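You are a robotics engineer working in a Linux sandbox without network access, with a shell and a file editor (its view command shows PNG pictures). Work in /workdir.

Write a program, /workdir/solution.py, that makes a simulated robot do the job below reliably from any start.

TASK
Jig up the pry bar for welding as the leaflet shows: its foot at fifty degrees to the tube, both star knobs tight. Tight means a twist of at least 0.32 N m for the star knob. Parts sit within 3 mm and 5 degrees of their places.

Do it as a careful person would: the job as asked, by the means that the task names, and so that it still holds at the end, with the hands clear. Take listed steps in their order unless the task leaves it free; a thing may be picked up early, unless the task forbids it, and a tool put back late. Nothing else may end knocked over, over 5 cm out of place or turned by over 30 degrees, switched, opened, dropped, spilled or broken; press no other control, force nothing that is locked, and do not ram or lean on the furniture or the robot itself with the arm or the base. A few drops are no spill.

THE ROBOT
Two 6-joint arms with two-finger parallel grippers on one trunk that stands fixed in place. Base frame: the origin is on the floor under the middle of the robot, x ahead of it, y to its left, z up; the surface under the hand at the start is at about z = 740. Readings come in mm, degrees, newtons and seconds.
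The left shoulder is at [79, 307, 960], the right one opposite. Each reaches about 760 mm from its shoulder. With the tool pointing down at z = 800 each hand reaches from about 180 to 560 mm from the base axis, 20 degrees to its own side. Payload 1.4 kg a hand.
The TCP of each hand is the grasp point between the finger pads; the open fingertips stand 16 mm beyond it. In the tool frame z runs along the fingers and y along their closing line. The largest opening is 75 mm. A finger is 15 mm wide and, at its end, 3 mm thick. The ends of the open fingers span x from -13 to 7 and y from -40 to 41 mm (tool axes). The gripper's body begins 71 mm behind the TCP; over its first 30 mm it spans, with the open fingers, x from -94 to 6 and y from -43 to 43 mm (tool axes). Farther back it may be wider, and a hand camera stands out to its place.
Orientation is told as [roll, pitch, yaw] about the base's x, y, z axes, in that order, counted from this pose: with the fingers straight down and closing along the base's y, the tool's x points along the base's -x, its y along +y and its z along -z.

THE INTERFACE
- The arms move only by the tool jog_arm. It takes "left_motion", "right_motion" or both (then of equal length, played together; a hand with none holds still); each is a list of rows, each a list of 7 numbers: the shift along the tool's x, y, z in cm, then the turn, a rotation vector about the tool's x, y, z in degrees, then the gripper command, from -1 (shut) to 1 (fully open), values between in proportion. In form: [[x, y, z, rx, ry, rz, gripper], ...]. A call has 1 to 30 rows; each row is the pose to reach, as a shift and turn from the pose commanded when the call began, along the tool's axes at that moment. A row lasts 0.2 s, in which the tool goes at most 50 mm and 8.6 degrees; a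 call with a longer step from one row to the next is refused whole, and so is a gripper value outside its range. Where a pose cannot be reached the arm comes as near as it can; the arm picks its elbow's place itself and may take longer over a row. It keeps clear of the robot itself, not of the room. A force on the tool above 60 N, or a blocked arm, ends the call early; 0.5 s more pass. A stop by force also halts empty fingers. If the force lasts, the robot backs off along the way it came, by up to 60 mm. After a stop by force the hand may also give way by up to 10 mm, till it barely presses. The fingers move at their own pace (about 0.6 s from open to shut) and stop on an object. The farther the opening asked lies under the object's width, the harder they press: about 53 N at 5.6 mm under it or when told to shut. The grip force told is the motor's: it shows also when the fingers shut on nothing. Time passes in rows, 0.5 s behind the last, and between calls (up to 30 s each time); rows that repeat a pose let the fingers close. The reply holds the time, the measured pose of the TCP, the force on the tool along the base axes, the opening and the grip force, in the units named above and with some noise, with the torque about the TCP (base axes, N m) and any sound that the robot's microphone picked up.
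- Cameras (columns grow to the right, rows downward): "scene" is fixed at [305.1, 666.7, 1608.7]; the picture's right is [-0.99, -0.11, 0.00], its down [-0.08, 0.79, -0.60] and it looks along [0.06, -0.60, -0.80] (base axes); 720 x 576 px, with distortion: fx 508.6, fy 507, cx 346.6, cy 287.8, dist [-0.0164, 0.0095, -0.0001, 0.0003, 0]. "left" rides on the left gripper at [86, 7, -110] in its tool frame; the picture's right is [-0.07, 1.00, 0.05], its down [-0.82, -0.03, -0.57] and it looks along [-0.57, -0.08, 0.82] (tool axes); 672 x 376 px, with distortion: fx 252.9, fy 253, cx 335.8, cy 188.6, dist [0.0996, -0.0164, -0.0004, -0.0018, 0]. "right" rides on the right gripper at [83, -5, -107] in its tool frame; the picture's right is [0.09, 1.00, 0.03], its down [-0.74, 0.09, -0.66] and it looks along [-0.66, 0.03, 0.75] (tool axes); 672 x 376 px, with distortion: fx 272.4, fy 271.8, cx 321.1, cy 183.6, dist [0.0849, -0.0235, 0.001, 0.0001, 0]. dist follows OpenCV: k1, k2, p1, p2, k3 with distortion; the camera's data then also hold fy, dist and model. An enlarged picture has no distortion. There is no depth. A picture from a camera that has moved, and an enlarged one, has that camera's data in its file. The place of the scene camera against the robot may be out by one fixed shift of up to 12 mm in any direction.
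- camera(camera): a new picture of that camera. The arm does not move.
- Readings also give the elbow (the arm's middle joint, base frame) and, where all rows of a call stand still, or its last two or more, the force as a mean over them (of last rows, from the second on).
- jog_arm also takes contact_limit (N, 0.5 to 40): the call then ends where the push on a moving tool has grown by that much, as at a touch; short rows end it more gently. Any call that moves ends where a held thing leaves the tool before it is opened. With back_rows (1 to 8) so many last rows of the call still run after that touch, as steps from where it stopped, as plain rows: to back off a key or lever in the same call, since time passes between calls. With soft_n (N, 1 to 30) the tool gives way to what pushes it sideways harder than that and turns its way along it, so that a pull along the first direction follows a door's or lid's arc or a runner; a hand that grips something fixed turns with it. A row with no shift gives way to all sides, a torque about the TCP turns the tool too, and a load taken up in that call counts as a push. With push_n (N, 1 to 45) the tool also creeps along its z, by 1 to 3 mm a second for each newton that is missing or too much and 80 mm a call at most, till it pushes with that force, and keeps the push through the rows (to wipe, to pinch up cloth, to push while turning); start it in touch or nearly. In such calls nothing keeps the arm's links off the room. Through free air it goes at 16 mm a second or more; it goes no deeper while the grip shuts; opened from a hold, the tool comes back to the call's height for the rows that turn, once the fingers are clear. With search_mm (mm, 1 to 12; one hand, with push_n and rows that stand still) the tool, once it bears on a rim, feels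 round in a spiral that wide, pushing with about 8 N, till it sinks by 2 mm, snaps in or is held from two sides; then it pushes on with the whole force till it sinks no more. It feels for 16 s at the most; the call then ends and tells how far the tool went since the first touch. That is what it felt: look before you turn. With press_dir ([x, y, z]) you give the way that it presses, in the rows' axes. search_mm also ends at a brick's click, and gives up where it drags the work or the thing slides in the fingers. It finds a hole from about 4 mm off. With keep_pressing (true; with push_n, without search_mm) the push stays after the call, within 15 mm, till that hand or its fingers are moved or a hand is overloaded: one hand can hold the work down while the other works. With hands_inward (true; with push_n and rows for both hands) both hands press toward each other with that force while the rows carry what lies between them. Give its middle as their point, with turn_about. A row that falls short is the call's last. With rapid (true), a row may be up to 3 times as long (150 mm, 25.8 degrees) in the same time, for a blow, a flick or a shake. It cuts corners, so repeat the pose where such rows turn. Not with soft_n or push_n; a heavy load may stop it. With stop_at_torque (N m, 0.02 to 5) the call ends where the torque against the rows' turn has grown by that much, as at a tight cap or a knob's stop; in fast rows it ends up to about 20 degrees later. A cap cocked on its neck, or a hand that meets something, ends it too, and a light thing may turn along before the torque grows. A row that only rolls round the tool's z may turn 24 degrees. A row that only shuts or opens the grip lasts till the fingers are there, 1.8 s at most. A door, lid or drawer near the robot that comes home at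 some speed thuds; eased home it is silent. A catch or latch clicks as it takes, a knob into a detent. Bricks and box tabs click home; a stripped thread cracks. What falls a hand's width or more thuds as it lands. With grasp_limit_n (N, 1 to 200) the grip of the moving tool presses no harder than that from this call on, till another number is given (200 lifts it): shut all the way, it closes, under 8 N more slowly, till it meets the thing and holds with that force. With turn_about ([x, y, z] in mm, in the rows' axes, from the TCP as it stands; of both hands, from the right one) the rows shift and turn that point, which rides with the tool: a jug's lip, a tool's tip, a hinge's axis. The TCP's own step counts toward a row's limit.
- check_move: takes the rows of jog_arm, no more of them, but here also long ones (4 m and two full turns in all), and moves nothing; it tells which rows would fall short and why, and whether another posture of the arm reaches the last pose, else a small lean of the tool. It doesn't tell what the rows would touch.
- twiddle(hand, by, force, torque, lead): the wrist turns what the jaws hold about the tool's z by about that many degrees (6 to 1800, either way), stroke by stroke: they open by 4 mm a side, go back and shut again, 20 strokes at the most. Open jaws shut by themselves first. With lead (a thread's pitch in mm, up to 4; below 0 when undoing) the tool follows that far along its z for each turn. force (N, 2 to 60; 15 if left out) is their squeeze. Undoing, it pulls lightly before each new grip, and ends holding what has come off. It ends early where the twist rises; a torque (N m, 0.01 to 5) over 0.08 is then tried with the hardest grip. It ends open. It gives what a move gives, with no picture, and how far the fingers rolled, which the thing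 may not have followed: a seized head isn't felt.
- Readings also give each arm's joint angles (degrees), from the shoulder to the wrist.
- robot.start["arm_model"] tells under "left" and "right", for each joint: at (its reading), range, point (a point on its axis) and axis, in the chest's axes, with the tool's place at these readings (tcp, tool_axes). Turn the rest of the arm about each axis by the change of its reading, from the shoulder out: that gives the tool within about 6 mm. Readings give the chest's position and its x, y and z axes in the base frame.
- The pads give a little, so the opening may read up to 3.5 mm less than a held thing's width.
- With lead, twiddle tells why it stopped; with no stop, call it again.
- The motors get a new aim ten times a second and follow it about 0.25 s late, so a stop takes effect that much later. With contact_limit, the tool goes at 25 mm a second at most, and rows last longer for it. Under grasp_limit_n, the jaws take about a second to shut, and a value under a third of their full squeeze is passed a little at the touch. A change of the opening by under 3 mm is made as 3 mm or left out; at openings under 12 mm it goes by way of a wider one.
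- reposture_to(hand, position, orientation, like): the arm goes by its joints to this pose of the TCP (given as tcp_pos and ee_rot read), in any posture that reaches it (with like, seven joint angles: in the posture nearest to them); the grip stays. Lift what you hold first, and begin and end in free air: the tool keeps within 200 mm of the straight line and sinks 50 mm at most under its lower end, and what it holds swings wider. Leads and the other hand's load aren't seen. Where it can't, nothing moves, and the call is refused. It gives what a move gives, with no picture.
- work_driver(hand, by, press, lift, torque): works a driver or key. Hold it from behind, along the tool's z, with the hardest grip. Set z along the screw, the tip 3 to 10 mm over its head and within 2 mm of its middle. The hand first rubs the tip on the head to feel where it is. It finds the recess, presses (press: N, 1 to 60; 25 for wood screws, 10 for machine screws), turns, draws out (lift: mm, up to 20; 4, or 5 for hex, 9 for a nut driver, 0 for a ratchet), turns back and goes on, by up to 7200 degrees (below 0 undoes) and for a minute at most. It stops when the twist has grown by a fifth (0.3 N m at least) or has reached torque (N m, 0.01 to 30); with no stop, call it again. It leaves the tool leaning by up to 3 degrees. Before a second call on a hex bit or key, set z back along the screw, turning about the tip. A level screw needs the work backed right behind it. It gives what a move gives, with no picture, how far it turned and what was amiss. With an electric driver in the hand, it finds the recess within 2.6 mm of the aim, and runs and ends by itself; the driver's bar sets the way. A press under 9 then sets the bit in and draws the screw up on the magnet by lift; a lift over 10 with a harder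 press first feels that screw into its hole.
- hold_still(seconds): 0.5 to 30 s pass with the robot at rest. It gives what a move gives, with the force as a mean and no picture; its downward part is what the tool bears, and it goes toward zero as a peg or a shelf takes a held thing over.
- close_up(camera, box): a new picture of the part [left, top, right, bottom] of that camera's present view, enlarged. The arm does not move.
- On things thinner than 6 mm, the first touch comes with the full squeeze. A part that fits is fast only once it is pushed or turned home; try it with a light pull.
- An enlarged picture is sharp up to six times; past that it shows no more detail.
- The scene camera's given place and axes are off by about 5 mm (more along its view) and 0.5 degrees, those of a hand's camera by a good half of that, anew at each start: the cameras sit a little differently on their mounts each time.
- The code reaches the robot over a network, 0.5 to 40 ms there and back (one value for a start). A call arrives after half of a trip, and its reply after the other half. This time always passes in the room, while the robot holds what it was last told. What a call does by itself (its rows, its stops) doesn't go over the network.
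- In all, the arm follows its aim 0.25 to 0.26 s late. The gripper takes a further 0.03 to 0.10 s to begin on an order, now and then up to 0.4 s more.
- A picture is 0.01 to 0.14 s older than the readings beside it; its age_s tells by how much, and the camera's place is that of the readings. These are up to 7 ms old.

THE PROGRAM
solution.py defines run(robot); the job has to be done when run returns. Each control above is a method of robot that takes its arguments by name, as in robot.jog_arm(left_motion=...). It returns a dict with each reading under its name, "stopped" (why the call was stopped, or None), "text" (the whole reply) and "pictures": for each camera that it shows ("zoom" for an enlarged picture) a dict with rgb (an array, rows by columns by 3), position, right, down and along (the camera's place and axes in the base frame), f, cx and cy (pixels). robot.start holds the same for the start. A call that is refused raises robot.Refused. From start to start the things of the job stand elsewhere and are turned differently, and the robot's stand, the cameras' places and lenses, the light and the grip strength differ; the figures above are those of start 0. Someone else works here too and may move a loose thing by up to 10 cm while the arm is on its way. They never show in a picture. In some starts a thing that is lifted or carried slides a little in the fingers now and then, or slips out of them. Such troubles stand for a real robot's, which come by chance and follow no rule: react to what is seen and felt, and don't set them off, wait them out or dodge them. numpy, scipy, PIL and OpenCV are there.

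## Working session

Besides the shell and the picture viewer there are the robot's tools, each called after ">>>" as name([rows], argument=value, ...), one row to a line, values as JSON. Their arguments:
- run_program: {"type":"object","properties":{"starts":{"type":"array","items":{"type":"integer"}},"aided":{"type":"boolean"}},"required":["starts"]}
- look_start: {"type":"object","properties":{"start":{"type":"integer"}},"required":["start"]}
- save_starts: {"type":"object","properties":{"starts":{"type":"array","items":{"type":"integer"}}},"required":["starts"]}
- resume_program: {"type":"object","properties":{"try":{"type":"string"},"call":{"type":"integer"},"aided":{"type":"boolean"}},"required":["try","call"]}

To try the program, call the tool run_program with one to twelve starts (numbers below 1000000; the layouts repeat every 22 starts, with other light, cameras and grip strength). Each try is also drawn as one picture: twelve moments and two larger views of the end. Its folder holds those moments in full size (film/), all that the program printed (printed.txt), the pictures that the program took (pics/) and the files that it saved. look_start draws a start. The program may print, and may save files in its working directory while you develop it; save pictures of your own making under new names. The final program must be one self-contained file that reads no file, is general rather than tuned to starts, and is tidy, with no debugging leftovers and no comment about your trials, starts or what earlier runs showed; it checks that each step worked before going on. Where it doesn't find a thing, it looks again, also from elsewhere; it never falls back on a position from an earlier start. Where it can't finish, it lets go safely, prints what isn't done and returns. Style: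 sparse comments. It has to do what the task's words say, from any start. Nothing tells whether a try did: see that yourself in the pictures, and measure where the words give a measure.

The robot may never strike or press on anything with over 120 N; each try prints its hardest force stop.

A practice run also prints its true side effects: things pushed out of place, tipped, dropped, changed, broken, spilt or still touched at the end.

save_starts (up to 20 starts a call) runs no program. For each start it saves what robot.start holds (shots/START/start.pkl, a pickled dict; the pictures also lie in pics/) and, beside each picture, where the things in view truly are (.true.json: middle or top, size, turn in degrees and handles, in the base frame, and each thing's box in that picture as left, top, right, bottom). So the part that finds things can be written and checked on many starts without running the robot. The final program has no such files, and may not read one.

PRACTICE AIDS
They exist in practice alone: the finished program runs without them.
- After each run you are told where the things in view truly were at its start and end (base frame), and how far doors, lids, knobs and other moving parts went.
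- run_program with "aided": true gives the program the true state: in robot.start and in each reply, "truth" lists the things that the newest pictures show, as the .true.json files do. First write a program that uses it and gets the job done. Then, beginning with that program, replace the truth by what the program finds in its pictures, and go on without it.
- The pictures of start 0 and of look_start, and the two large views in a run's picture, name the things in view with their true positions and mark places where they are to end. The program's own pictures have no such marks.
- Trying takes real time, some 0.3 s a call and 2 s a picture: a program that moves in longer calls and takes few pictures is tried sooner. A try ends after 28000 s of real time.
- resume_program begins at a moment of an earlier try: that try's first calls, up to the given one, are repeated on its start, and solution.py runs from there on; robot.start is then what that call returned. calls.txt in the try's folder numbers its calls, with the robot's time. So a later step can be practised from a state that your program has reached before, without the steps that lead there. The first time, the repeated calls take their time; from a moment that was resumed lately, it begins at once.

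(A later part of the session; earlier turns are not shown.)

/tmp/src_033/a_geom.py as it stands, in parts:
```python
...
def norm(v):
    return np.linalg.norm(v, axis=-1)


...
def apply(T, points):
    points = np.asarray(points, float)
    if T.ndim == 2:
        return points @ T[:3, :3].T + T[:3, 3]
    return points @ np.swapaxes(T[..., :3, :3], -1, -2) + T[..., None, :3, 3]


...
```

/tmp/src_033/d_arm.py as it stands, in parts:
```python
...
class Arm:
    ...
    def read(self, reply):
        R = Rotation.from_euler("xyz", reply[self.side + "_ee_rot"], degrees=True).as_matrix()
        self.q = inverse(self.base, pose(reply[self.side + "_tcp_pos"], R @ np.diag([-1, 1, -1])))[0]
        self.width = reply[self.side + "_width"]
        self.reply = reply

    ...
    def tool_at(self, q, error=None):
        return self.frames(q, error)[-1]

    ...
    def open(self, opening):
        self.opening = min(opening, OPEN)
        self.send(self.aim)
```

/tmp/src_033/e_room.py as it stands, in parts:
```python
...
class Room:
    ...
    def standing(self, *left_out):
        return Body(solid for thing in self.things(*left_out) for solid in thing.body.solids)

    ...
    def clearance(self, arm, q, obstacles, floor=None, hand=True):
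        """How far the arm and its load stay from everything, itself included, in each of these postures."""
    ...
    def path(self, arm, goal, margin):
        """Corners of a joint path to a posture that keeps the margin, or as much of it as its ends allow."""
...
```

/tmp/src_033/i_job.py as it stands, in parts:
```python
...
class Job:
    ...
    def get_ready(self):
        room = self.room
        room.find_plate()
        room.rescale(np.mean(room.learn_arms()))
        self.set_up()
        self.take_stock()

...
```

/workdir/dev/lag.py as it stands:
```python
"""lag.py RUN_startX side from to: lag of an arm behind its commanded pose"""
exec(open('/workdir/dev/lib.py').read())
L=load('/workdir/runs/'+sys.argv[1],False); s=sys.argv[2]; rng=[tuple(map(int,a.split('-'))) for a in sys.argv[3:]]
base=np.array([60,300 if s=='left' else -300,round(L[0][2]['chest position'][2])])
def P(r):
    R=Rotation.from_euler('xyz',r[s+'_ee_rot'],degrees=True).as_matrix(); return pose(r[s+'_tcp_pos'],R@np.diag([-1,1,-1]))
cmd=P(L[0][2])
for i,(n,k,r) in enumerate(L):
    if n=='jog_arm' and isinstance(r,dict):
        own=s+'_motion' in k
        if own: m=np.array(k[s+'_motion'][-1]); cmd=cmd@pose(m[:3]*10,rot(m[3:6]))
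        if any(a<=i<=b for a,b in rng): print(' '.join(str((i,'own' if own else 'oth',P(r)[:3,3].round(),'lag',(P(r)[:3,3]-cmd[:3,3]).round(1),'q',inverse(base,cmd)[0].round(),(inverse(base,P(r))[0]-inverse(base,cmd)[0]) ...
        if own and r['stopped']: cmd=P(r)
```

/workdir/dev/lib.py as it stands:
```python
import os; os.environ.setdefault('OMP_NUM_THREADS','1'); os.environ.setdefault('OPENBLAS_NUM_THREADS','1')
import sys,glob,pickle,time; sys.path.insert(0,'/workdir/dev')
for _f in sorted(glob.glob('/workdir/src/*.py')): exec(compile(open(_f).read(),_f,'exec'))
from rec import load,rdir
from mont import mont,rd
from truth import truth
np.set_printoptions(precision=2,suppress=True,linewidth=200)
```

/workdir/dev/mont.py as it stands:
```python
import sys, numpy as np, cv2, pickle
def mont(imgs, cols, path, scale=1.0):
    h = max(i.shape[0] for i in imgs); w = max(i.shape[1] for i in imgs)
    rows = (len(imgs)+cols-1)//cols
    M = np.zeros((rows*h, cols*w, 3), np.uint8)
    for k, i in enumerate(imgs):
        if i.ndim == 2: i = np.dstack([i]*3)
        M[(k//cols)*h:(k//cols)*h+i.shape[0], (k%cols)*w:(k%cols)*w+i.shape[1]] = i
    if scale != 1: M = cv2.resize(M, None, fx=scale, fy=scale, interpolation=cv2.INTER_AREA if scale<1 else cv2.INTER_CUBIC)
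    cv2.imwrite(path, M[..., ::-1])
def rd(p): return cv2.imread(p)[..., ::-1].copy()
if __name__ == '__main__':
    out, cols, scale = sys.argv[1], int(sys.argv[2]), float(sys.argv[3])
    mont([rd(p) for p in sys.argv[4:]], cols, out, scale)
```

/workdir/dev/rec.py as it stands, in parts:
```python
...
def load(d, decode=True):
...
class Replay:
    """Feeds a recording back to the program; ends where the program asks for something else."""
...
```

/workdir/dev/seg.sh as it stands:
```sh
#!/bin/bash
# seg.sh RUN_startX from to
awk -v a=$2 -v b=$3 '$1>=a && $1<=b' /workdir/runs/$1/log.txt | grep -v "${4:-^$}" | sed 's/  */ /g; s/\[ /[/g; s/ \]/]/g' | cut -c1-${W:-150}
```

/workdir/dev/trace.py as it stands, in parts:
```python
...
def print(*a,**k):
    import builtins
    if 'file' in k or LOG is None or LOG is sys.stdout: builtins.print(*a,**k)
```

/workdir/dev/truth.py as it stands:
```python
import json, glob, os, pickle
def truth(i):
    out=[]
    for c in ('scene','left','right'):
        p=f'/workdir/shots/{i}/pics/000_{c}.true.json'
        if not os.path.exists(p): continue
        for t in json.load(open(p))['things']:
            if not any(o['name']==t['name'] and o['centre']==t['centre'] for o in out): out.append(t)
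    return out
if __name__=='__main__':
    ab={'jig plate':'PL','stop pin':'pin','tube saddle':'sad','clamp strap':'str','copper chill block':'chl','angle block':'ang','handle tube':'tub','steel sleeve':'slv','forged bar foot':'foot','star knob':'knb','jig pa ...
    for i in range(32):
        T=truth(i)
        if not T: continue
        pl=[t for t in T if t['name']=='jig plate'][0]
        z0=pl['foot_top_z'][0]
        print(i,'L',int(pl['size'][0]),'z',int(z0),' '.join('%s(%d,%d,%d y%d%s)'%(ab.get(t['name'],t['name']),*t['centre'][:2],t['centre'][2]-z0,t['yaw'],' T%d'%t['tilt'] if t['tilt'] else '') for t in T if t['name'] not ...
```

```bash
cd /workdir/dev && cat > wig.py <<'E'
import sys,glob,re
from rec import load
for d in sorted(sum([glob.glob('../runs/%s*'%a) for a in sys.argv[1:]],[])):
    L=load(d,False); kind=''
    for l in open(d+'/log.txt'):
        w=l.split()
        if len(w)>3 and w[2]=='seat': kind=' '.join([w[3],w[4][0],w[6]])
        if len(w)>3 and w[2] in('lowered','BLOCKED'):
            tr=re.findall(r'(-?[\d.]+)/(-?[\d.]+)',l); n=int(w[0]); s=[]
            for j,t in enumerate(tr):
                nm,k,r=L[n-len(tr)+1+j]; side='left' if 'left_motion' in k else 'right'
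                if nm=='jog_arm' and len(k[side+'_motion'])==13: s.append('%.0f>%.0f'%(float(tr[j-1][0]),float(t[0]))); e=r[side+'_joint angles'][3]
            if s: print(d[-2:],kind,'e%d'%e,w[2][0],*s,end=' | ')
E
python3 wig.py 032 033; cd ..; echo; dev/seg.sh 033_start49 385 476 ' jig '; python3 dev/mont.py /tmp/m.png 2 0.8 runs/033_start57/o/0520_sleeve.jpg runs/033_start57/o/0536_sleeve.jpg runs/033_start49/o/04{3,4}*_pin.jpg;  python3 dev/mont.py /tmp/m2.png 1 0.7 runs/033_start44/o/0670_sleeve.jpg
```

```text
47 chill r 13 e47 l 2>-0 | 47 strap l 60 e150 l 3>-1 | 48 saddle l 30 e122 l 8>2 | 48 chill r 29 e62 B 10>10 9>9 | 48 chill r 29 e58 B 9>10 10>10 | 48 tube l 15 e88 B 10>9 9>9 | 48 sleeve l 2 e53 B 4>4 4>4 | 48 knob l 45 e103 l 4>-0 | 52 sleeve l 32 e85 B 10>10 10>10 | 52 sleeve l 32 e85 B 10>10 10>10 | 52 sleeve l 32 e83 B 10>10 10>10 | 52 sleeve l 32 e85 B 10>10 9>9 | 52 sleeve l 32 e82 B 18>18 18>18 | 54 pin r 44 e35 l 7>2 | 54 block l 30 e50 l 3>-0 | 54 tube r 46 e55 l 2>1 | 54 foot r 42 e74 l 2>-0 | 54 foot r 42 e80 l 2>2 2>2 | 54 strap r 45 e56 l 3>1 | 54 strap r 59 e51 l 19>19 18>8 2>-1 | 55 foot l 0 e62 B 17>17 17>17 | 55 foot l 0 e31 l 2>-0 | 55 foot l 0 e29 l 17>8 | 58 saddle r 14 e39 l 2>0 | 58 sleeve l 30 e67 l 2>3 3>3 | 59 chill r 45 e71 l 9>4 | 59 pin l 45 e40 l 10>4 3>1 | 59 tube r 35 e61 B 24>25 25>25 | 59 tube r 35 e64 B 16>17 17>17 | 59 tube r 35 e70 B 21>21 21>20 | 59 tube r 35 e69 B 19>16 15>16 | 59 tube r 35 e73 B 21>19 18>19 | 60 sleeve l 29 e53 l 2>1 | 60 strap r 59 e42 l 3>1 | 60 strap l 14 e44 l 2>0 | 44 saddle l 30 e62 l 7>3 | 44 pin l 30 e52 l 2>-0 | 49 saddle r 45 e41 l 7>2 2>1 | 49 pin l 47 e49 B 12>12 12>11 | 49 pin l 47 e45 B 12>12 12>12 | 49 pin l 47 e48 B 9>9 9>9 | 49 pin l 47 e47 B 11>12 12>12 | 49 strap r 29 e55 l 4>3 3>3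 | 49 knob l 44 e50 B 4>5 5>5 | 49 knob l 44 e51 B 5>5 5>5 | 51 saddle r 46 e44 B 8>8 8>8 | 51 saddle r 46 e45 B 7>7 7>7 | 51 sleeve l 1 e46 B 14>15 15>14 | 55 strap r 15 e55 l 2>0 | 57 block r 44 e52 l 3>1 | 57 sleeve l 30 e71 B 4>4 4>4 | 57 sleeve l 30 e70 B 3>4 4>4 | 57 sleeve l 30 e71 B 5>5 5>5 | 57 sleeve l 30 e69 B 4>4 4>4 | 57 sleeve l 30 e70 B 19>18 18>19 | 57 sleeve l 30 e70 B 4>4 4>4 | 57 sleeve l 30 e70 B 4>4 4>5 | 57 sleeve l 30 e69 B 17>17 17>17 | 57 sleeve l 30 e67 l 2>3 3>3 | 58 saddle r 14 e38 l 3>2 2>1 | 59 foot l 30 e54 l 4>0 | 59 foot l 30 e49 l 2>1 | 59 strap r 0 e58 l 2>-0 | 59 strap r 14 e55 l 3>1 | 59 knob l 46 e67 l 3>1 | 62 saddle r 30 e58 l 3>2 | 62 pin r 44 e106 B 9>9 9>9 | 62 pin r 44 e107 B 10>11 9>10 | 62 pin r 60 e109 l 10>10 10>10 3>-1 | 62 foot l 14 e48 l 2>-0 | 62 strap l 60 e114 l 2>2 2>3 | 62 knob l 46 e53 l 2>2 2>2 | 64 saddle l 15 e59 l 2>2 2>1 | 64 saddle l 46 e85 B 8>8 8>8 | 64 saddle l 46 e86 B 9>9 9>9 | 64 chill l 44 e133 l 8>4 2>1 | 64 foot l 0 e125 l 2>2 2>2 | 
 385 496 pick pin left cost 3.6 lean 45 [570. -143. 769.] [-9. -0. 24.] [0.7 0. -0.7]
 389 501 see pin l 0.73 [0.8 0.] d [-0.4 1.1 -1.2] [0.3 -0.5 -0.6] sc 0.0 L E[-0.2 -1.7 0.7] t1/0
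 392 503 see pin l 0.76 [0.8 0.] d [-2.4 1.1 -0.9] [0. -0.2 -0.1] sc 0.0 L E[-1.7 -1.8 3.1] t1/0
 395 506 grasped 17.5 of 18.5 [0.9 0.3 -1.2]
 398 507 see pin l 0.72 [0.7 0.8] d [-2.1 0.2 -0.9] [-0.6 0.6 -0.2] sc 5.3 L E[-5.4 -5. 6.3] t0/1
 398 507 seat pin left lean 46
 399 509 > l stopped in row 4 (left hand): the held thing left the tool; the commanded pose is now the measured one
 400 510 TROUBLE the pin is not where it was
 420 549 LOOKED [593. -111. 838.] 114 missing []
 421 549 pick pin left cost 3.7 lean 45 [567. -135. 769.] [-7. -0. 21.] [0.7 0. -0.7]
 425 557 see pin l 0.77 [0.8 0.8] d [0.5 0.4 -0.4] [-0.3 -0.2 -0.1] sc 5.5 L E[-0.4 -0.7 0.4] t1/0
 428 559 see pin l 0.76 [0.8 0.] d [-2.1 4. -0.3] [-0.1 -0.3 0.] sc 0.0 L E[-3.7 -3.3 2.1] t1/0
 431 562 grasped 17.7 of 18.5 [1. 0.9 -0.6]
 434 563 see pin l 0.79 [0.8 0.] d [-4.4 -0.3 1.5] [-4. 2.4 -2.6] sc 0.0 L E[-6.8 -2.3 5.3] t2/1
 434 563 seat pin left lean 47
 438 566 see pin l 0.80 [0.9 0.] d [0.9 0. -1.9] [0.1 -1.3 0.1] sc 0.0 S E[1.5 -0.1 0.] t1/1
 442 567 see pin l 0.80 [0.8 0.] d [-0.1 -0. -0.5] [0.2 0.9 0.2] sc 0.0 S E[2.3 -1. 1.2] t0/2
 446 570 aimed [-0.6 0.4 17.1] [0.3 0.2 -0.3] E[2.4 -1.1 0.4] t0/1
 452 580 BLOCKED 14.1/-4.3 12.1/-2.8 11.7/0.2 11.6/3.4 11.5/3.3 11.1/2.9 [4.5 -2.9 11.1] [1.7, -0.6, 2.7]
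 456 581 see pin l 0.80 [0.9 0.] d [-0.9 -0. 1.4] [0. 1.3 0.] sc 0.0 S E[0.8 -0.1 -0.1] t1/2
 460 582 see pin l 0.81 [0.9 0.] d [0.4 -0.1 -1.5] [0.2 -1.7 -0.] sc 0.0 S E[2.9 -0.5 -0.1] t1/3
 471 589 aimed [-1.9 0.4 13.] [0.4 0.7 -0.1] E[2.2 -1.2 1.3] t1/1
 476 598 BLOCKED 12.6/-3.1 11.1/-1.1 11.6/2.7 11.5/2.5 11.9/2.9 [5.9 -5.2 11.9] [11.9, -4.3, 0.5]
```

View /tmp/m.png

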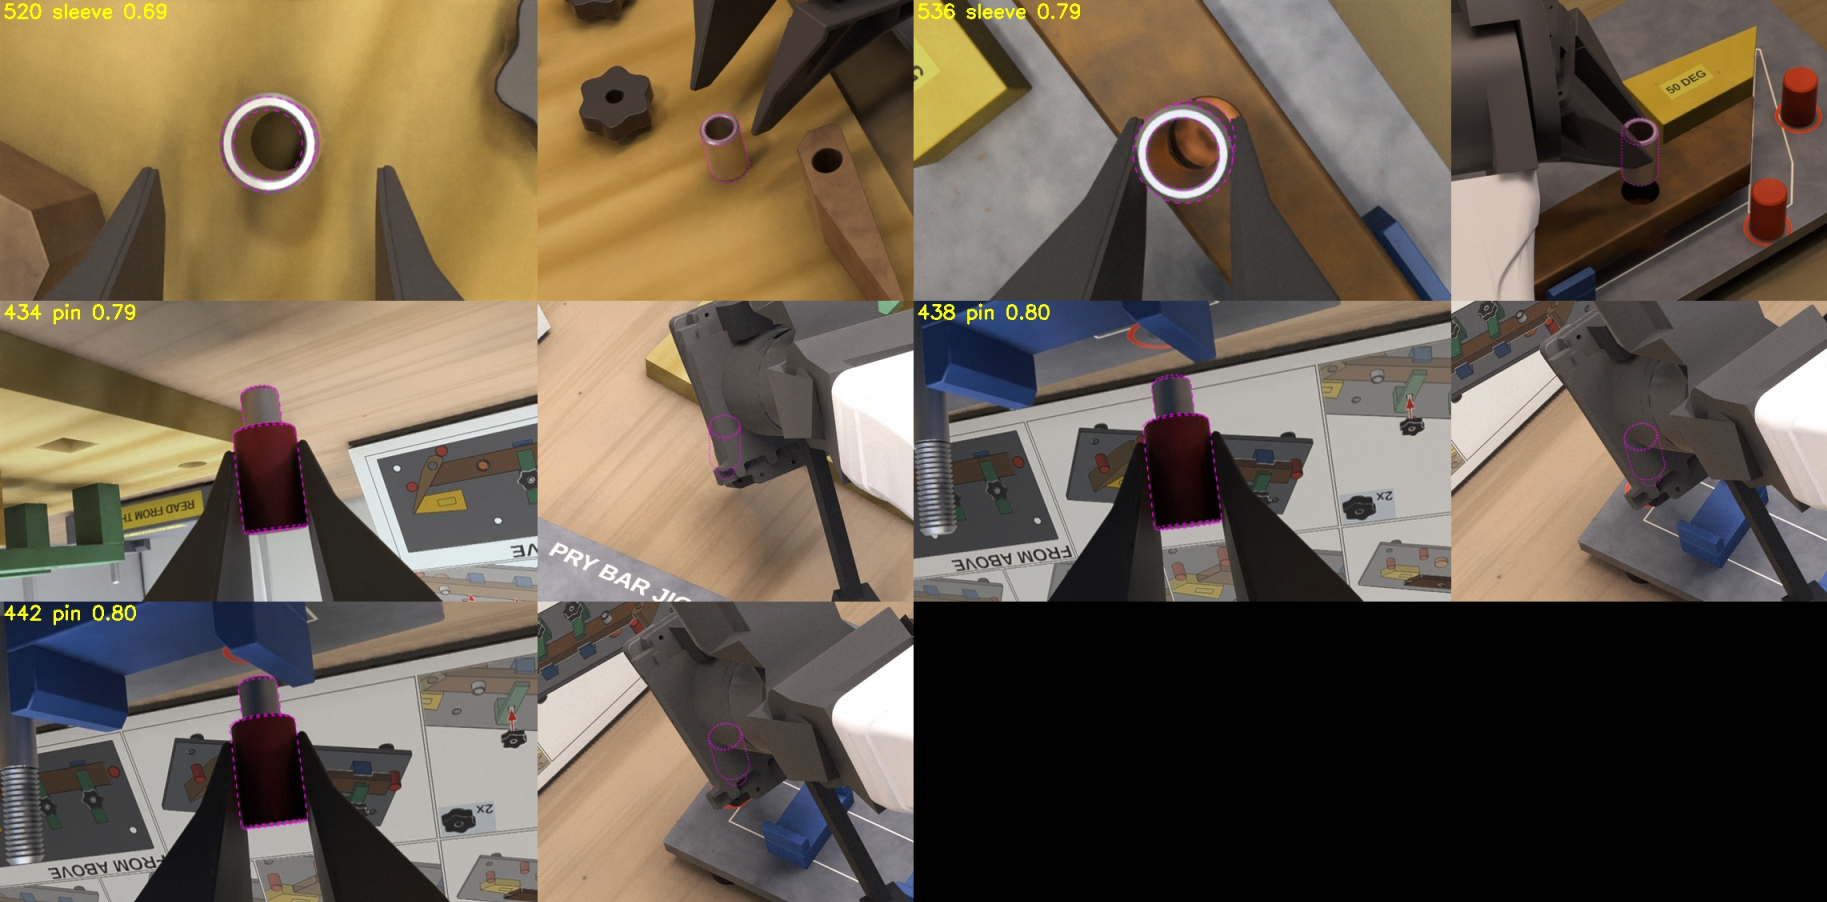

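View /tmp/m2.png

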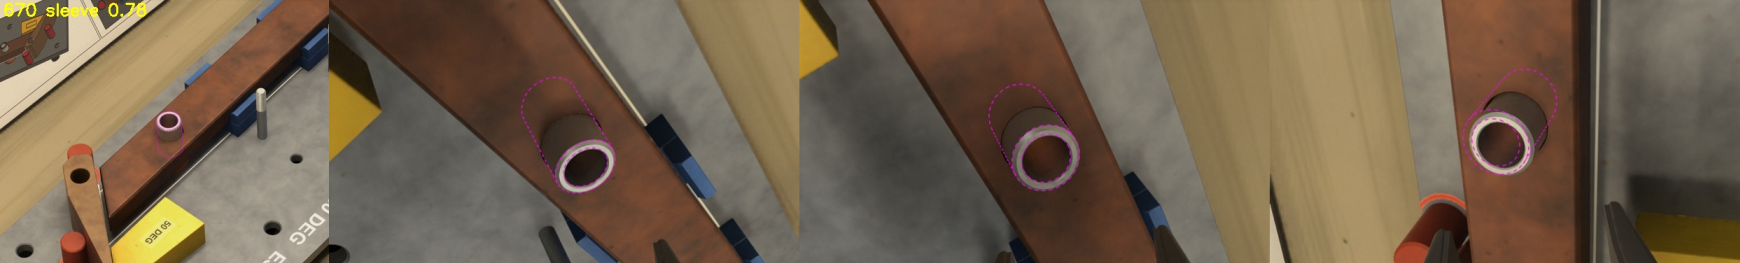

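```bash
cd /workdir && cat > dev/tr2.py <<'E'
"""tr2.py RUN name from to : compact trail of the things that move"""
import sys; sys.path.insert(0,'/workdir/dev')
from rec import load
import numpy as np, glob
L=load(glob.glob('/workdir/runs/'+sys.argv[1]+'*')[0],False); seen=set(); a=int(sys.argv[3])
for i in range(min(int(sys.argv[4])+1,len(L))):
    n,k,r=L[i]
    if not isinstance(r,dict): continue
    for t in r.get('truth',[]):
        if any(nm in t['name'] for nm in sys.argv[2].split(',')):
            s='%s %d,%d,%d y%d t%d'%(t['name'][-5:],*t['centre'],t['yaw'],t['tilt'])
            if s not in seen and i>=a: print(i,s,*['w%.1f'%r[x+'_width'] for x in('left','right') if x+'_motion' in k],end=' | ')
            seen.add(s)
print()
E
python3 dev/tr2.py 033_start49 'pin,jig parts' 385 402; dev/seg.sh 033_start49 866 885; python3 dev/tr2.py 033_start49 'strap,jig parts' 866 888; dev/seg.sh 033_start51 534 550;  python3 dev/tr2.py 033_start51 'handle' 534 552; dev/seg.sh 033_start59 405 424;  python3 dev/tr2.py 033_start59 'angle' 405 426; dev/seg.sh 033_start67 522 632;  python3 dev/tr2.py 033_start67 'foot' 522 632
```

```text
395 p pin 569,-146,768 y37 t1 w17.5 | 396 p pin 566,-144,789 y37 t1 w17.5 | 399 p pin 567,-135,768 y33 t0 w0.0 | 
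 867 939 see strap r 0.77 [0.8 0.8] d [-0.8 -0.8 1.7] [0.7 -1. -0.7] sc 2.9 S E[-0.4 0.1 1.2] t0/0
 867 939 misfit strap 1.2 mm 1.2 deg [0.2 -0.2 1.1] E[-0.4 0.1 1.2] t0/0
 868 939 pick strap right cost 1.3 lean 15 [569. -284. 779.] [-0. 8. 41.] [-0. 0.3 -1.]
 872 946 see strap r 0.77 [0.9 0.7] d [1.3 -1.7 -1.9] [0.2 0.1 -0.1] sc 2.4 L E[1.2 1.2 0.7] t0/0
 877 949 see strap r 0.73 [0.8 0.7] d [-0.5 3.1 -0.2] [-0.1 -0.1 -0.2] sc 1.8 L E[0.3 -1.8 1.] t0/0
 883 956 grasped 20.1 of 20.4 [-2.1 -0. 0.4]
 884 957 > r stopped in row 4 (right hand): the held thing left the tool; the commanded pose is now the measured one
 885 958 TROUBLE the strap is not where it was
884 strap 570,-284,785 y-98 t5 w0.0 | 
 536 609 see tube l 0.91 [0.9 0.9] d [1.2 -0.8 -1.6] [0.1 -0.1 -0.1] sc 2.5 L E[-0.2 -2.1 -0.3] t0/0
 539 610 see tube l 0.90 [0.9 0.9] d [-0.6 -1.7 0.1] [0. -0.2 0.2] sc 4.3 L E[1.6 -1.8 -0.2] t0/0
 545 617 grasped 37.1 of 37.0 [1.1 0.4 -0.6]
 548 618 see tube l 0.77 [0.8 0.8] d [8.5 -0.2 23.1] [1.5 -0.9 -0.1] sc 20.2 L E[0.3 -4. 4.8] t2/0
 548 618 seat tube left lean 14
 549 620 > l stopped in row 1 (left hand): the held thing left the tool; the commanded pose is now the measured one
 550 621 TROUBLE the tube is not where it was
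545  tube 541,455,772 y164 t0 w37.1 | 546  tube 541,455,774 y164 t1 w37.4 | 548  tube 541,455,772 y165 t0 | 
 408 447 see block r 0.90 [0.9 0.] d [-0.8 1.1 1.2] [-0.7 0.1 -0.] sc 0.0 L E[0.5 0.9 0.9] t41/41
 411 449 see block r 0.88 [0.9 0.] d [0.6 0.2 0.4] [0.1 0. 0.1] sc 0.0 L E[0.9 1. 0.3] t41/41
 417 455 grasped 41.6 of 42.1 [-1.4 -1.2 -0.2]
 421 458 see block r 0.88 [0.9 0.] d [-1.2 0.1 -0.4] [0. -0. 0.4] sc 0.0 L E[1.1 0.5 1.6] t40/40
 421 458 seat block right lean 44
 423 467 > r heard: thud | stopped in row 9 (right hand): the held thing left the tool; the commanded pose is now the measured one
 424 468 TROUBLE the block is not where it was
417 block 479,23,887 y90 t41 w41.6 | 418 block 477,23,881 y89 t40 w46.9 | 422 block 477,23,881 y89 t39 w46.9 | 423 block 521,109,783 y126 t28 w0.0 | 
 522 584 jig l 0.74 1318 [-0.9 0.1 0.9] [0.2 -0.8 0.1]
 524 584 see sleeve l 0.89 [1. 0.] d [1.3 0.1 -0.1] [-0.7 0.4 0.9] sc 0.0 S E[-0. 0.4 -0.3] t0/0
 524 584 misfit sleeve 1.7 mm 0.3 deg [-1.5 0.7 -0.5] E[-0. 0.4 -0.3] t0/0
 525 584 pick foot left cost 9.7 lean 29 [205. 333. 745.] [55. 2. 22.] [-0.3 -1. 0.]
 529 590 see foot l 0.78 [0.8 0.8] d [0.8 0.9 -0.5] [-1. -0.1 -0.5] sc 1.4 L E[0.2 -0.6 -0.8] t90/90
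 532 592 see foot l 0.65 [0.7 0.] d [-0.2 0.1 -0.5] [-0.3 -0. -0.] sc 0.0 L E[0.5 -0.1 -1.] t91/90
 534 594 grasped 44.3 of 50.3 [-1.5 0.2 -1.2]
 538 597 see foot l 0.87 [0.9 0.] d [-1.3 -0.3 0.2] [-2. -1.6 -1.8] sc 0.0 L E[0.6 -0.1 -1.1] t90/90
 540 597 see foot l 0.85 [0.9 0.] d [0. 0.2 -0.1] [-0.9 -0.1 -0.3] sc 0.0 L E[0.6 -0. -1.3] t91/90
 540 597 hand over from left
 541 600 > l heard: thud | stopped in row 8 (left hand): the held thing left the tool; the commanded pose is now the measured one
 542 602 TROUBLE the foot is not where it was
 562 643 LOOKED [270. 249. 916.] 134 missing []
 567 654 jig l 0.74 307 [-0.4 -0.6 1.6] [-0.2 0.5 0.2]
 570 658 jig l 0.73 1367 [1. 0.4 -1.1] [-0.3 -0.3 0.1]
 573 661 jig l 0.73 1073 [0.6 -0.2 -0.6] [-0.1 -0.3 -0.1]
 574 661 see pin l 0.76 [0.8 0.7 0.8 0.8] d [1. 0.2 -0.1] [-0.5 -2.4 -2.] sc 0.2 S E[1.1 0.1 -0.3] t3/4
 574 661 misfit pin 1.0 mm 3.0 deg [-0.9 0.4 -0.] E[1.1 0.1 -0.3] t3/4
 574 661 pick foot left cost 3.1 lean 0 [274. 249. 752.] [52. -23. 22.] [0. 1. -0.]
 578 664 see foot l 0.63 [0.6 0.7] d [-1.3 1.9 0.2] [-0.3 -0.4 0.1] sc 2.3 L E[1.5 0.8 2.4] t90/90
 581 666 see foot l 0.72 [0.7 0.] d [0.1 -0. -0.2] [-0.2 0.1 -0.2] sc 0.0 L E[1.4 0.6 2.4] t90/90
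 586 671 grasped 43.7 of 43.7 [-0.4 -0.1 0.]
 589 673 see foot l 0.78 [0.8 0.] d [-0.4 0.3 -1.] [-0.2 0.3 0.1] sc 0.0 L E[0.4 -0.9 1.3] t90/90
 589 673 hand over from left
 590 675 > l stopped in row 4 (left hand): the held thing left the tool; the commanded pose is now the measured one
 591 676 TROUBLE the foot is not where it was
 611 716 LOOKED [289. 225. 842.] 134 missing []
 616 727 jig l 0.74 1636 [1.7 0.6 -1.3] [-0.3 -0. 0.]
 619 730 jig l 0.73 777 [1.1 0.5 -0.9] [-0.4 -0.4 0.]
 622 736 jig l 0.66 251 [0.6 -0.2 1.6] [-0.7 0.3 0.2]
 623 736 see pin l 0.70 [0.8 0.7 0.7 0.7] d [-1.2 -0.2 0.2] [-0.5 1.7 1.3] sc 1.1 S E[0.7 -0.2 0.] t2/4
 623 736 misfit pin 1.2 mm 2.0 deg [-1.2 0.2 0.3] E[0.7 -0.2 0.] t2/4
 623 736 pick foot left cost 4.1 lean 0 [267. 241. 751.] [52. -19. 22.] [0. 1. -0.]
 627 743 see foot l 0.71 [0.7 0.8] d [-2.8 0.2 0.2] [-0.7 -1. -0.] sc 27.0 L E[3.5 1.7 1.1] t89/90
 630 745 TROUBLE the foot is not where it was
534  foot 210,335,752 y-68 t90 w44.3 | 535  foot 218,329,791 y-67 t91 w44.3 | 536  foot 213,330,796 y-67 t90 w44.3 | 541  foot 279,250,758 y-74 t90 w0.0 | 586  foot 280,250,758 y-74 t90 w43.7 | 587  foot 280,248,806 y-74 t90 w43.7 | 590  foot 272,243,758 y-72 t90 w0.0 | 628  foot 270,164,758 y-74 t90 w60.4 | 
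```

```bash
cd /workdir && python3 dev/lag.py 033_start49 left 395-399; python3 dev/lag.py 033_start49 right 883-884; python3 dev/lag.py 033_start51 left 545-549;  python3 dev/lag.py 033_start67 left 534-541 586-590 | cut -c1-150; python3 - <<'E'
import sys; sys.path.insert(0,'dev')
from rec import load
for d,i in (('67',534),('67',587),('59',422),('51',545),('49',883),('49',395)):
    r=load('runs/033_start'+d,False)[i][2]; print(d,r['left_gripper_force'],r['right_gripper_force'])
E
python3 dev/mont.py /tmp/m.png 2 0.8 runs/033_start67/o/0540_foot.jpg runs/033_start67/o/0589_foot.jpg runs/033_start59/o/0421_block.jpg runs/033_start51/o/0548_tube.jpg runs/033_start49/o/0398_pin.jpg runs/033_start49/o/0877_strap.jpg; grep -c "left the tool" runs/03[12]*/log.txt
```

```text
395 own [ 566. -124. 776.] lag [ 2.2 -1. 0.3] q [-40. 79. 32. 28. 1. 5.] [ 0.1 -0.5 1.4 -1.8 -0. -0. ] [-0.3 0.4 1.7] 17.5
396 own [ 564. -121. 798.] lag [-1.5 2.5 -5.8] q [-40. 76. 31. 30. 1. 5.] [ 0.1 0. 0.9 -0.2 0. 0. ] [-2.2 2.4 -3.0] 17.5
399 own [584. -92. 842.] lag [ -83.1 -187.8 25.2] q [-17. 68. 44. 27. 10. 13.] [-19.7 5.3 -16. 9.6 -7.6 -7.2] [-8.8 6.0 -0.1] 0.0
883 own [ 580. -284. 806.] lag [ 4.8 -4.2 2.8] q [ 2. 62. 51. 54. 3. 11.] [-0.5 1.5 -3.5 2. 0.1 -0.1] [6.5 0.3 0.5] 20.1
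884 own [ 585. -289. 844.] lag [ 5.1 -4.4 0.4] q [ 2. 63. 40. 64. 4. 11.] [-0.5 1.7 -3.4 1.3 -0. -0. ] [0.2 0.9 -2.4] 0.0
545 own [576. 445. 777.] lag [ 1.5 -0.5 -0.6] q [16. 69. 42. 56. 7. 31.] [-0.2 0.5 -0.9 0.3 -0.3 -0.1] [4.4 1.2 -1.4] 37.1
546 own [576. 445. 806.] lag [ 0.1 0.3 -2.5] q [15. 68. 37. 62. 7. 31.] [ 0. 0.2 0.3 -0.4 0. 0. ] [8.7 2.1 -1.7] 37.4
549 own [578. 445. 815.] lag [ 76.5 328.4 -40. ] q [ -22. 55. 51. 80. -13. -108.] [ 37.6 13.2 -16. -16.6 20. 138.8] [-8.9 -3.1 0.4] 0.0
534 own [206. 342. 770.] lag [-0.9 1.6 -0.2] q [-17. 29. 141. 35. -18. 46.] [ 0.3 0.4 -0.1 0.2 -0.2 0.4] [-2.6 -0.6 1.4] 44.3
535 own [214. 337. 809.] lag [ 7.1 -5.7 -10.6] q [-16. 18. 139. 48. -18. 47.] [ 0.2 0.6 0.1 -3.5 1.6 0.3] [1.1 -0.2 -8.8] 44.3
536 own [210. 338. 814.] lag [ 6.7 -7.4 -11.3] q [-16. 18. 139. 50. -19. 47.] [ 0.4 0.4 -0. -3.4 2.5 0.6] [3.0 -0.5 -8.3] 44.3
541 own [269. 260. 939.] lag [-130.1 136.4 30.7] q [-35. 13. 110. 32. -21. -13.] [ 7.8 -1. -0.6 46. 7.5 44. ] [-0.1 -0.4 0.2] 0.0
586 own [275. 263. 766.] lag [-0.5 -0.4 0.1] q [-18. 18. 139. 25. 2. 56.] [ 0. -0.1 0.1 0. 0.2 -0. ] [2.7 -0.9 0.6] 43.7
587 own [275. 262. 815.] lag [-0.8 -1. -1.5] q [-18. 9. 135. 38. 2. 56.] [-0. -0.1 0.4 -0.6 0.3 -0. ] [0.1 -0.4 -9.5] 43.7
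590 own [290. 241. 853.] lag [-27.2 178. -45.2] q [-43. -10. 160. -21. 13. 105.] [ 22.6 10.6 -25.7 63. -8.6 -42.7] [1.0 -0.7 0.2] 0.0
67 54.9 0.0
67 55.3 0.1
59 0.0 51.2
51 54.9 0.0
49 0.0 56.5
49 56.9 0.0
runs/031_start44/log.txt:0
runs/031_start47/log.txt:2
runs/031_start48/log.txt:0
runs/031_start52/log.txt:1
runs/031_start53/log.txt:0
runs/032_start47/log.txt:0
runs/032_start48/log.txt:0
runs/032_start52/log.txt:0
runs/032_start54/log.txt:1
runs/032_start55/log.txt:0
runs/032_start58/log.txt:0
runs/032_start59/log.txt:2
runs/032_start60/log.txt:0
```

View /tmp/m.png

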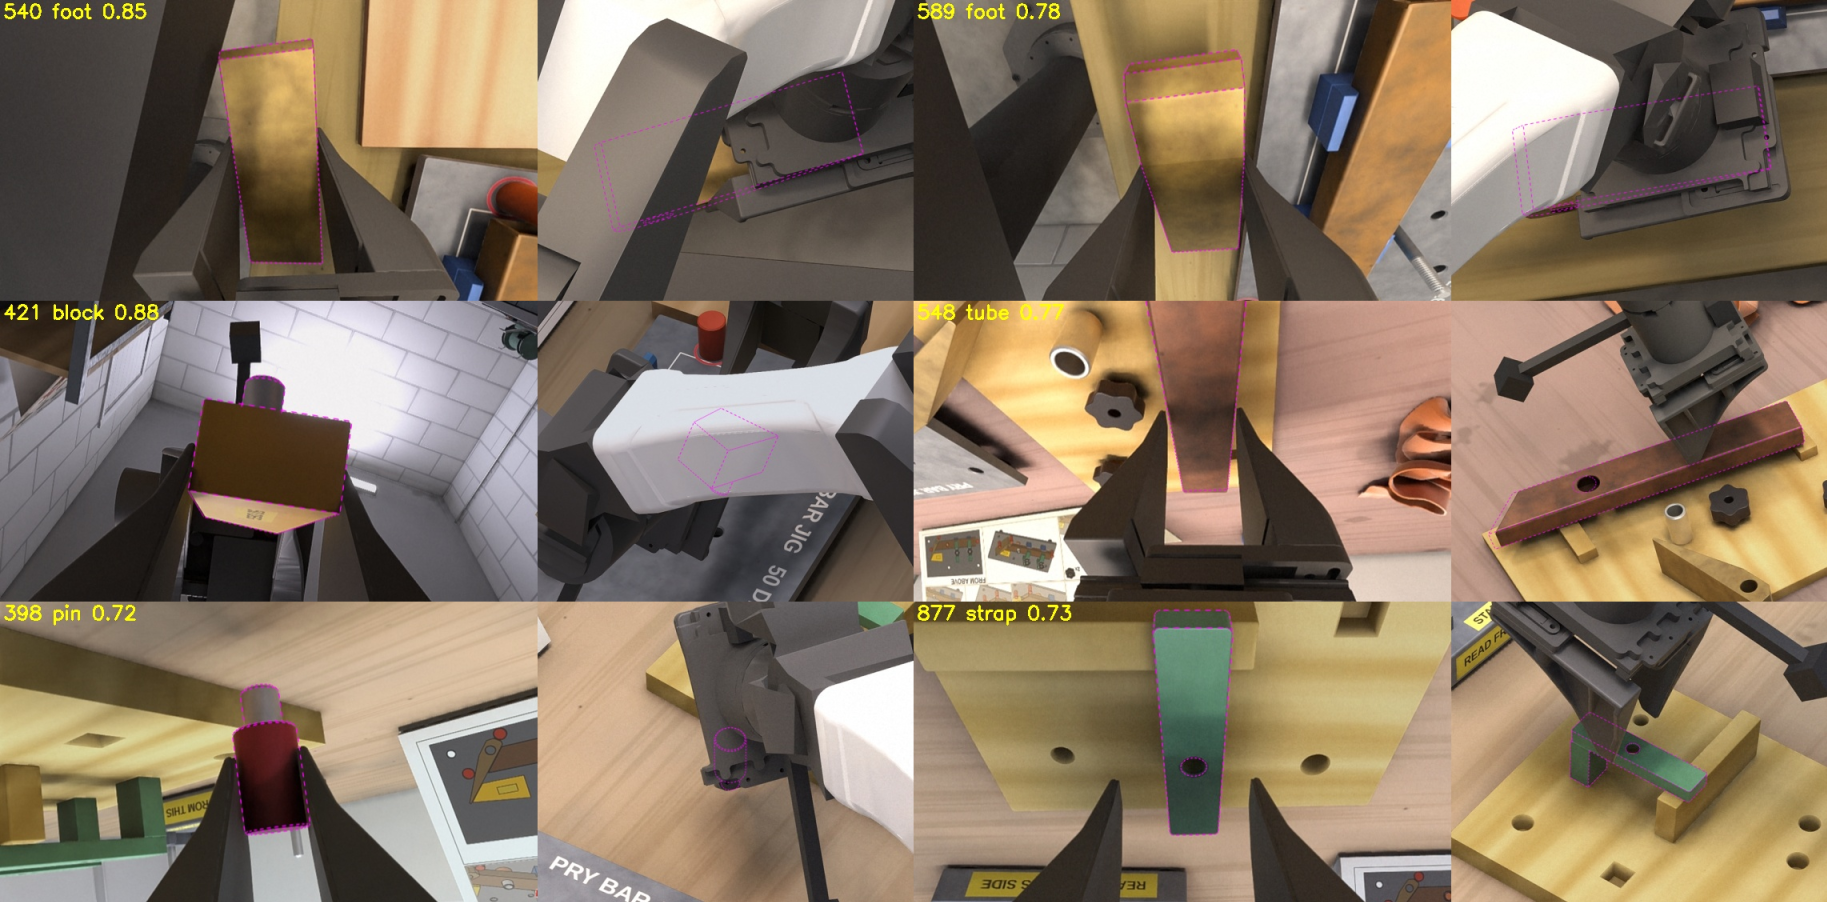

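```bash
cd /workdir && dev/seg.sh 033_start67 400 482;  python3 dev/tr2.py 033_start67 'handle,pin' 436 482; ls runs/033_start67/o | grep -E "^04[3-7].*tube" | tr '\n' ' '; cat > dev/rp.py <<'E'
exec(open('/workdir/dev/lib.py').read())
from rec import *
r=Replay('/workdir/runs/033_start50'); job=Job(r)
try: job.get_ready()
except ValueError as e: print(e)
R=job.room; print(R.plate.T[:3,3],R.plate.scale,R.bench,R.leaflet.T[:3].round(2))
for a in R.arms: print(a.error.round(1),len(a.sightings))
for a in R.arms:
    q = R.rng.uniform((0, -70, 70, 0, 0, -60), (135, 45, 160, 82, 0, 60), (5000, 6)) * (a.sign, 1, 1, 1, 1, 1)
    hand = apply(a.tool_at(q), a.outline)
    compact = (norm((hand - a.base)[..., :2]).max(1) < 400) & (hand[..., 0].max(1) < 330)
    aside = ((hand[..., 1] * a.sign).min(1) > 400)
    c=R.clearance(a,q,R.standing()+TRUNK,R.bench+130)>35
    print(compact.sum(),aside.sum(),(c&compact).sum(),(c&aside).sum())
E
cd dev; python3 rp.py
```

```text
 400 483 jig l 0.78 222 [0. 0.7 -1.8] [0.2 -0.3 -0.]
 402 485 jig l 0.77 218 [-0.2 -0.5 0.1] [-0. 0. -0.1]
 404 486 jig l 0.77 220 [-0.1 0.1 -0.3] [-0. 0. 0.]
 406 487 jig l 0.78 225 [0.2 0.1 0.1] [-0. 0. 0.]
 406 487 aimed [0.1 0.8 21.9] [0.3 0.1 -0.] E[2.2 -0.9 2.2] t0/3
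 413 494 lowered 18.2/-1.1 14.9/-0.8 10.9/-1.3 7.2/-1.5 3.3/-1.8 2.6/0.6 1.8/3.0 [1.3 -0.9 2.] [-1.6, 0.5, 15.9]
 413 494 true up
 415 494 jig l 0.79 396 [-0.2 0.1 0.7] [0. 0.5 0.1]
 417 494 see tube l 0.85 [0.9 0.9] d [-0.6 -0.5 0.] [-0.9 0.3 0.1] sc 6.1 S E[1.1 -0.5 0.2] t1/0
 425 502 jig l 0.79 405 [0.8 1.4 0.4] [0.1 0.1 0.2]
 427 502 see tube l 0.79 [0.8 0.8] d [5.9 -0. 0.] [-1.2 0. -0.2] sc 38.7 S E[9. -1. 0.2] t1/0
 447 521 jig l 0.76 353 [-0.3 -0.1 -0.3] [0.1 -0.1 -0.1]
 449 521 see tube l 0.87 [0.9 0.9] d [-10. -0.2 -0.2] [-0.8 0.7 0.] sc 5.9 S E[1.1 -0. 0.3] t1/0
 456 527 jig l 0.76 411 [-0. -1.2 0.2] [-0. 0. -0.2]
 458 527 see tube l 0.85 [0.8 0.9] d [3.8 -0.3 0.] [-1.2 0.2 -0.1] sc 37.8 S E[4.7 -0.8 0.2] t1/0
 466 535 jig l 0.68 485 [0.1 1. 0.3] [-0. 0.1 0.2]
 468 535 see tube l 0.75 [0.8 0.7] d [0.6 -0.1 -0.4] [-0.2 -0.2 -0.1] sc 4.1 S E[5.3 -0.8 0.6] t1/0
 468 535 MISFIT tube 2.5 mm 1.4 deg [2.5 0.2 0.4] E[5.3 -0.8 0.6] t1/0
 473 545 jig l 0.72 925 [0.6 0.1 -1.5] [-0.2 0.3 0.]
 476 547 jig l 0.72 1093 [0.5 0.5 0.1] [-0. 0.2 0.]
 479 549 jig l 0.79 1123 [0.3 -1.2 -0.1] [-0. 0.1 -0.2]
 480 549 see tube l 0.80 [0.8 0.9 0.8 0.8] d [-1.1 3. -1.3] [-0.2 -0. 0.1] sc 2.5 S E[1.8 -0.7 0.4] t1/0
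 480 549 misfit tube 1.1 mm 1.4 deg [-1. 0.3 0.2] E[1.8 -0.7 0.4] t1/0
 481 549 pick sleeve left cost 1.8 lean 0 [360. 479. 768.] [-0. -0. 37.] [0. 0. -1.]
436 p pin 351,353,783 y-90 t7 w40.1 | 436  tube 382,200,797 y-79 t1 w40.1 | 437 p pin 351,353,783 y-90 t8 w40.1 | 440  tube 381,200,798 y-79 t1 w40.1 | 443 p pin 351,353,783 y-91 t8 w40.1 | 443  tube 381,200,798 y-79 t2 w40.1 | 446  tube 381,199,797 y-79 t0 w48.8 | 462 p pin 351,353,782 y-90 t5 w40.3 | 
0449_tube.jpg 0458_tube.jpg 0468_tube.jpg attempt to get argmin of an empty sequence
[508.69 220.32 766.5 ] 0.9644277107184448 740.9426656659612 [[  0.95  -0.31   0.   704.91]
 [  0.31   0.95   0.   391.75]
 [  0.     0.     1.   740.  ]]
[  0.   -0.5   0.4   1.1  -1.3  -2.8  17.4 -10.8   8.8  -0.3   0.8   0.   -1.2  -2.5  -0.3  -0.1  -0.   -0.    0.1  -0.    0.4   0.   -0.1   0.4   0.4   0. ] 8
[ 0.   0.4  0.7 -0.1 -0.5 -2.  20.  -7.  10.8 -0.3 -0.1  0.   1.8 -0.   4.4  0.1 -0.2  0.  -0.  -0.  -0.3 -0.  -0.  -0.5  0.3 -0. ] 8
3206 1424 906 870
3210 1679 10 0
```

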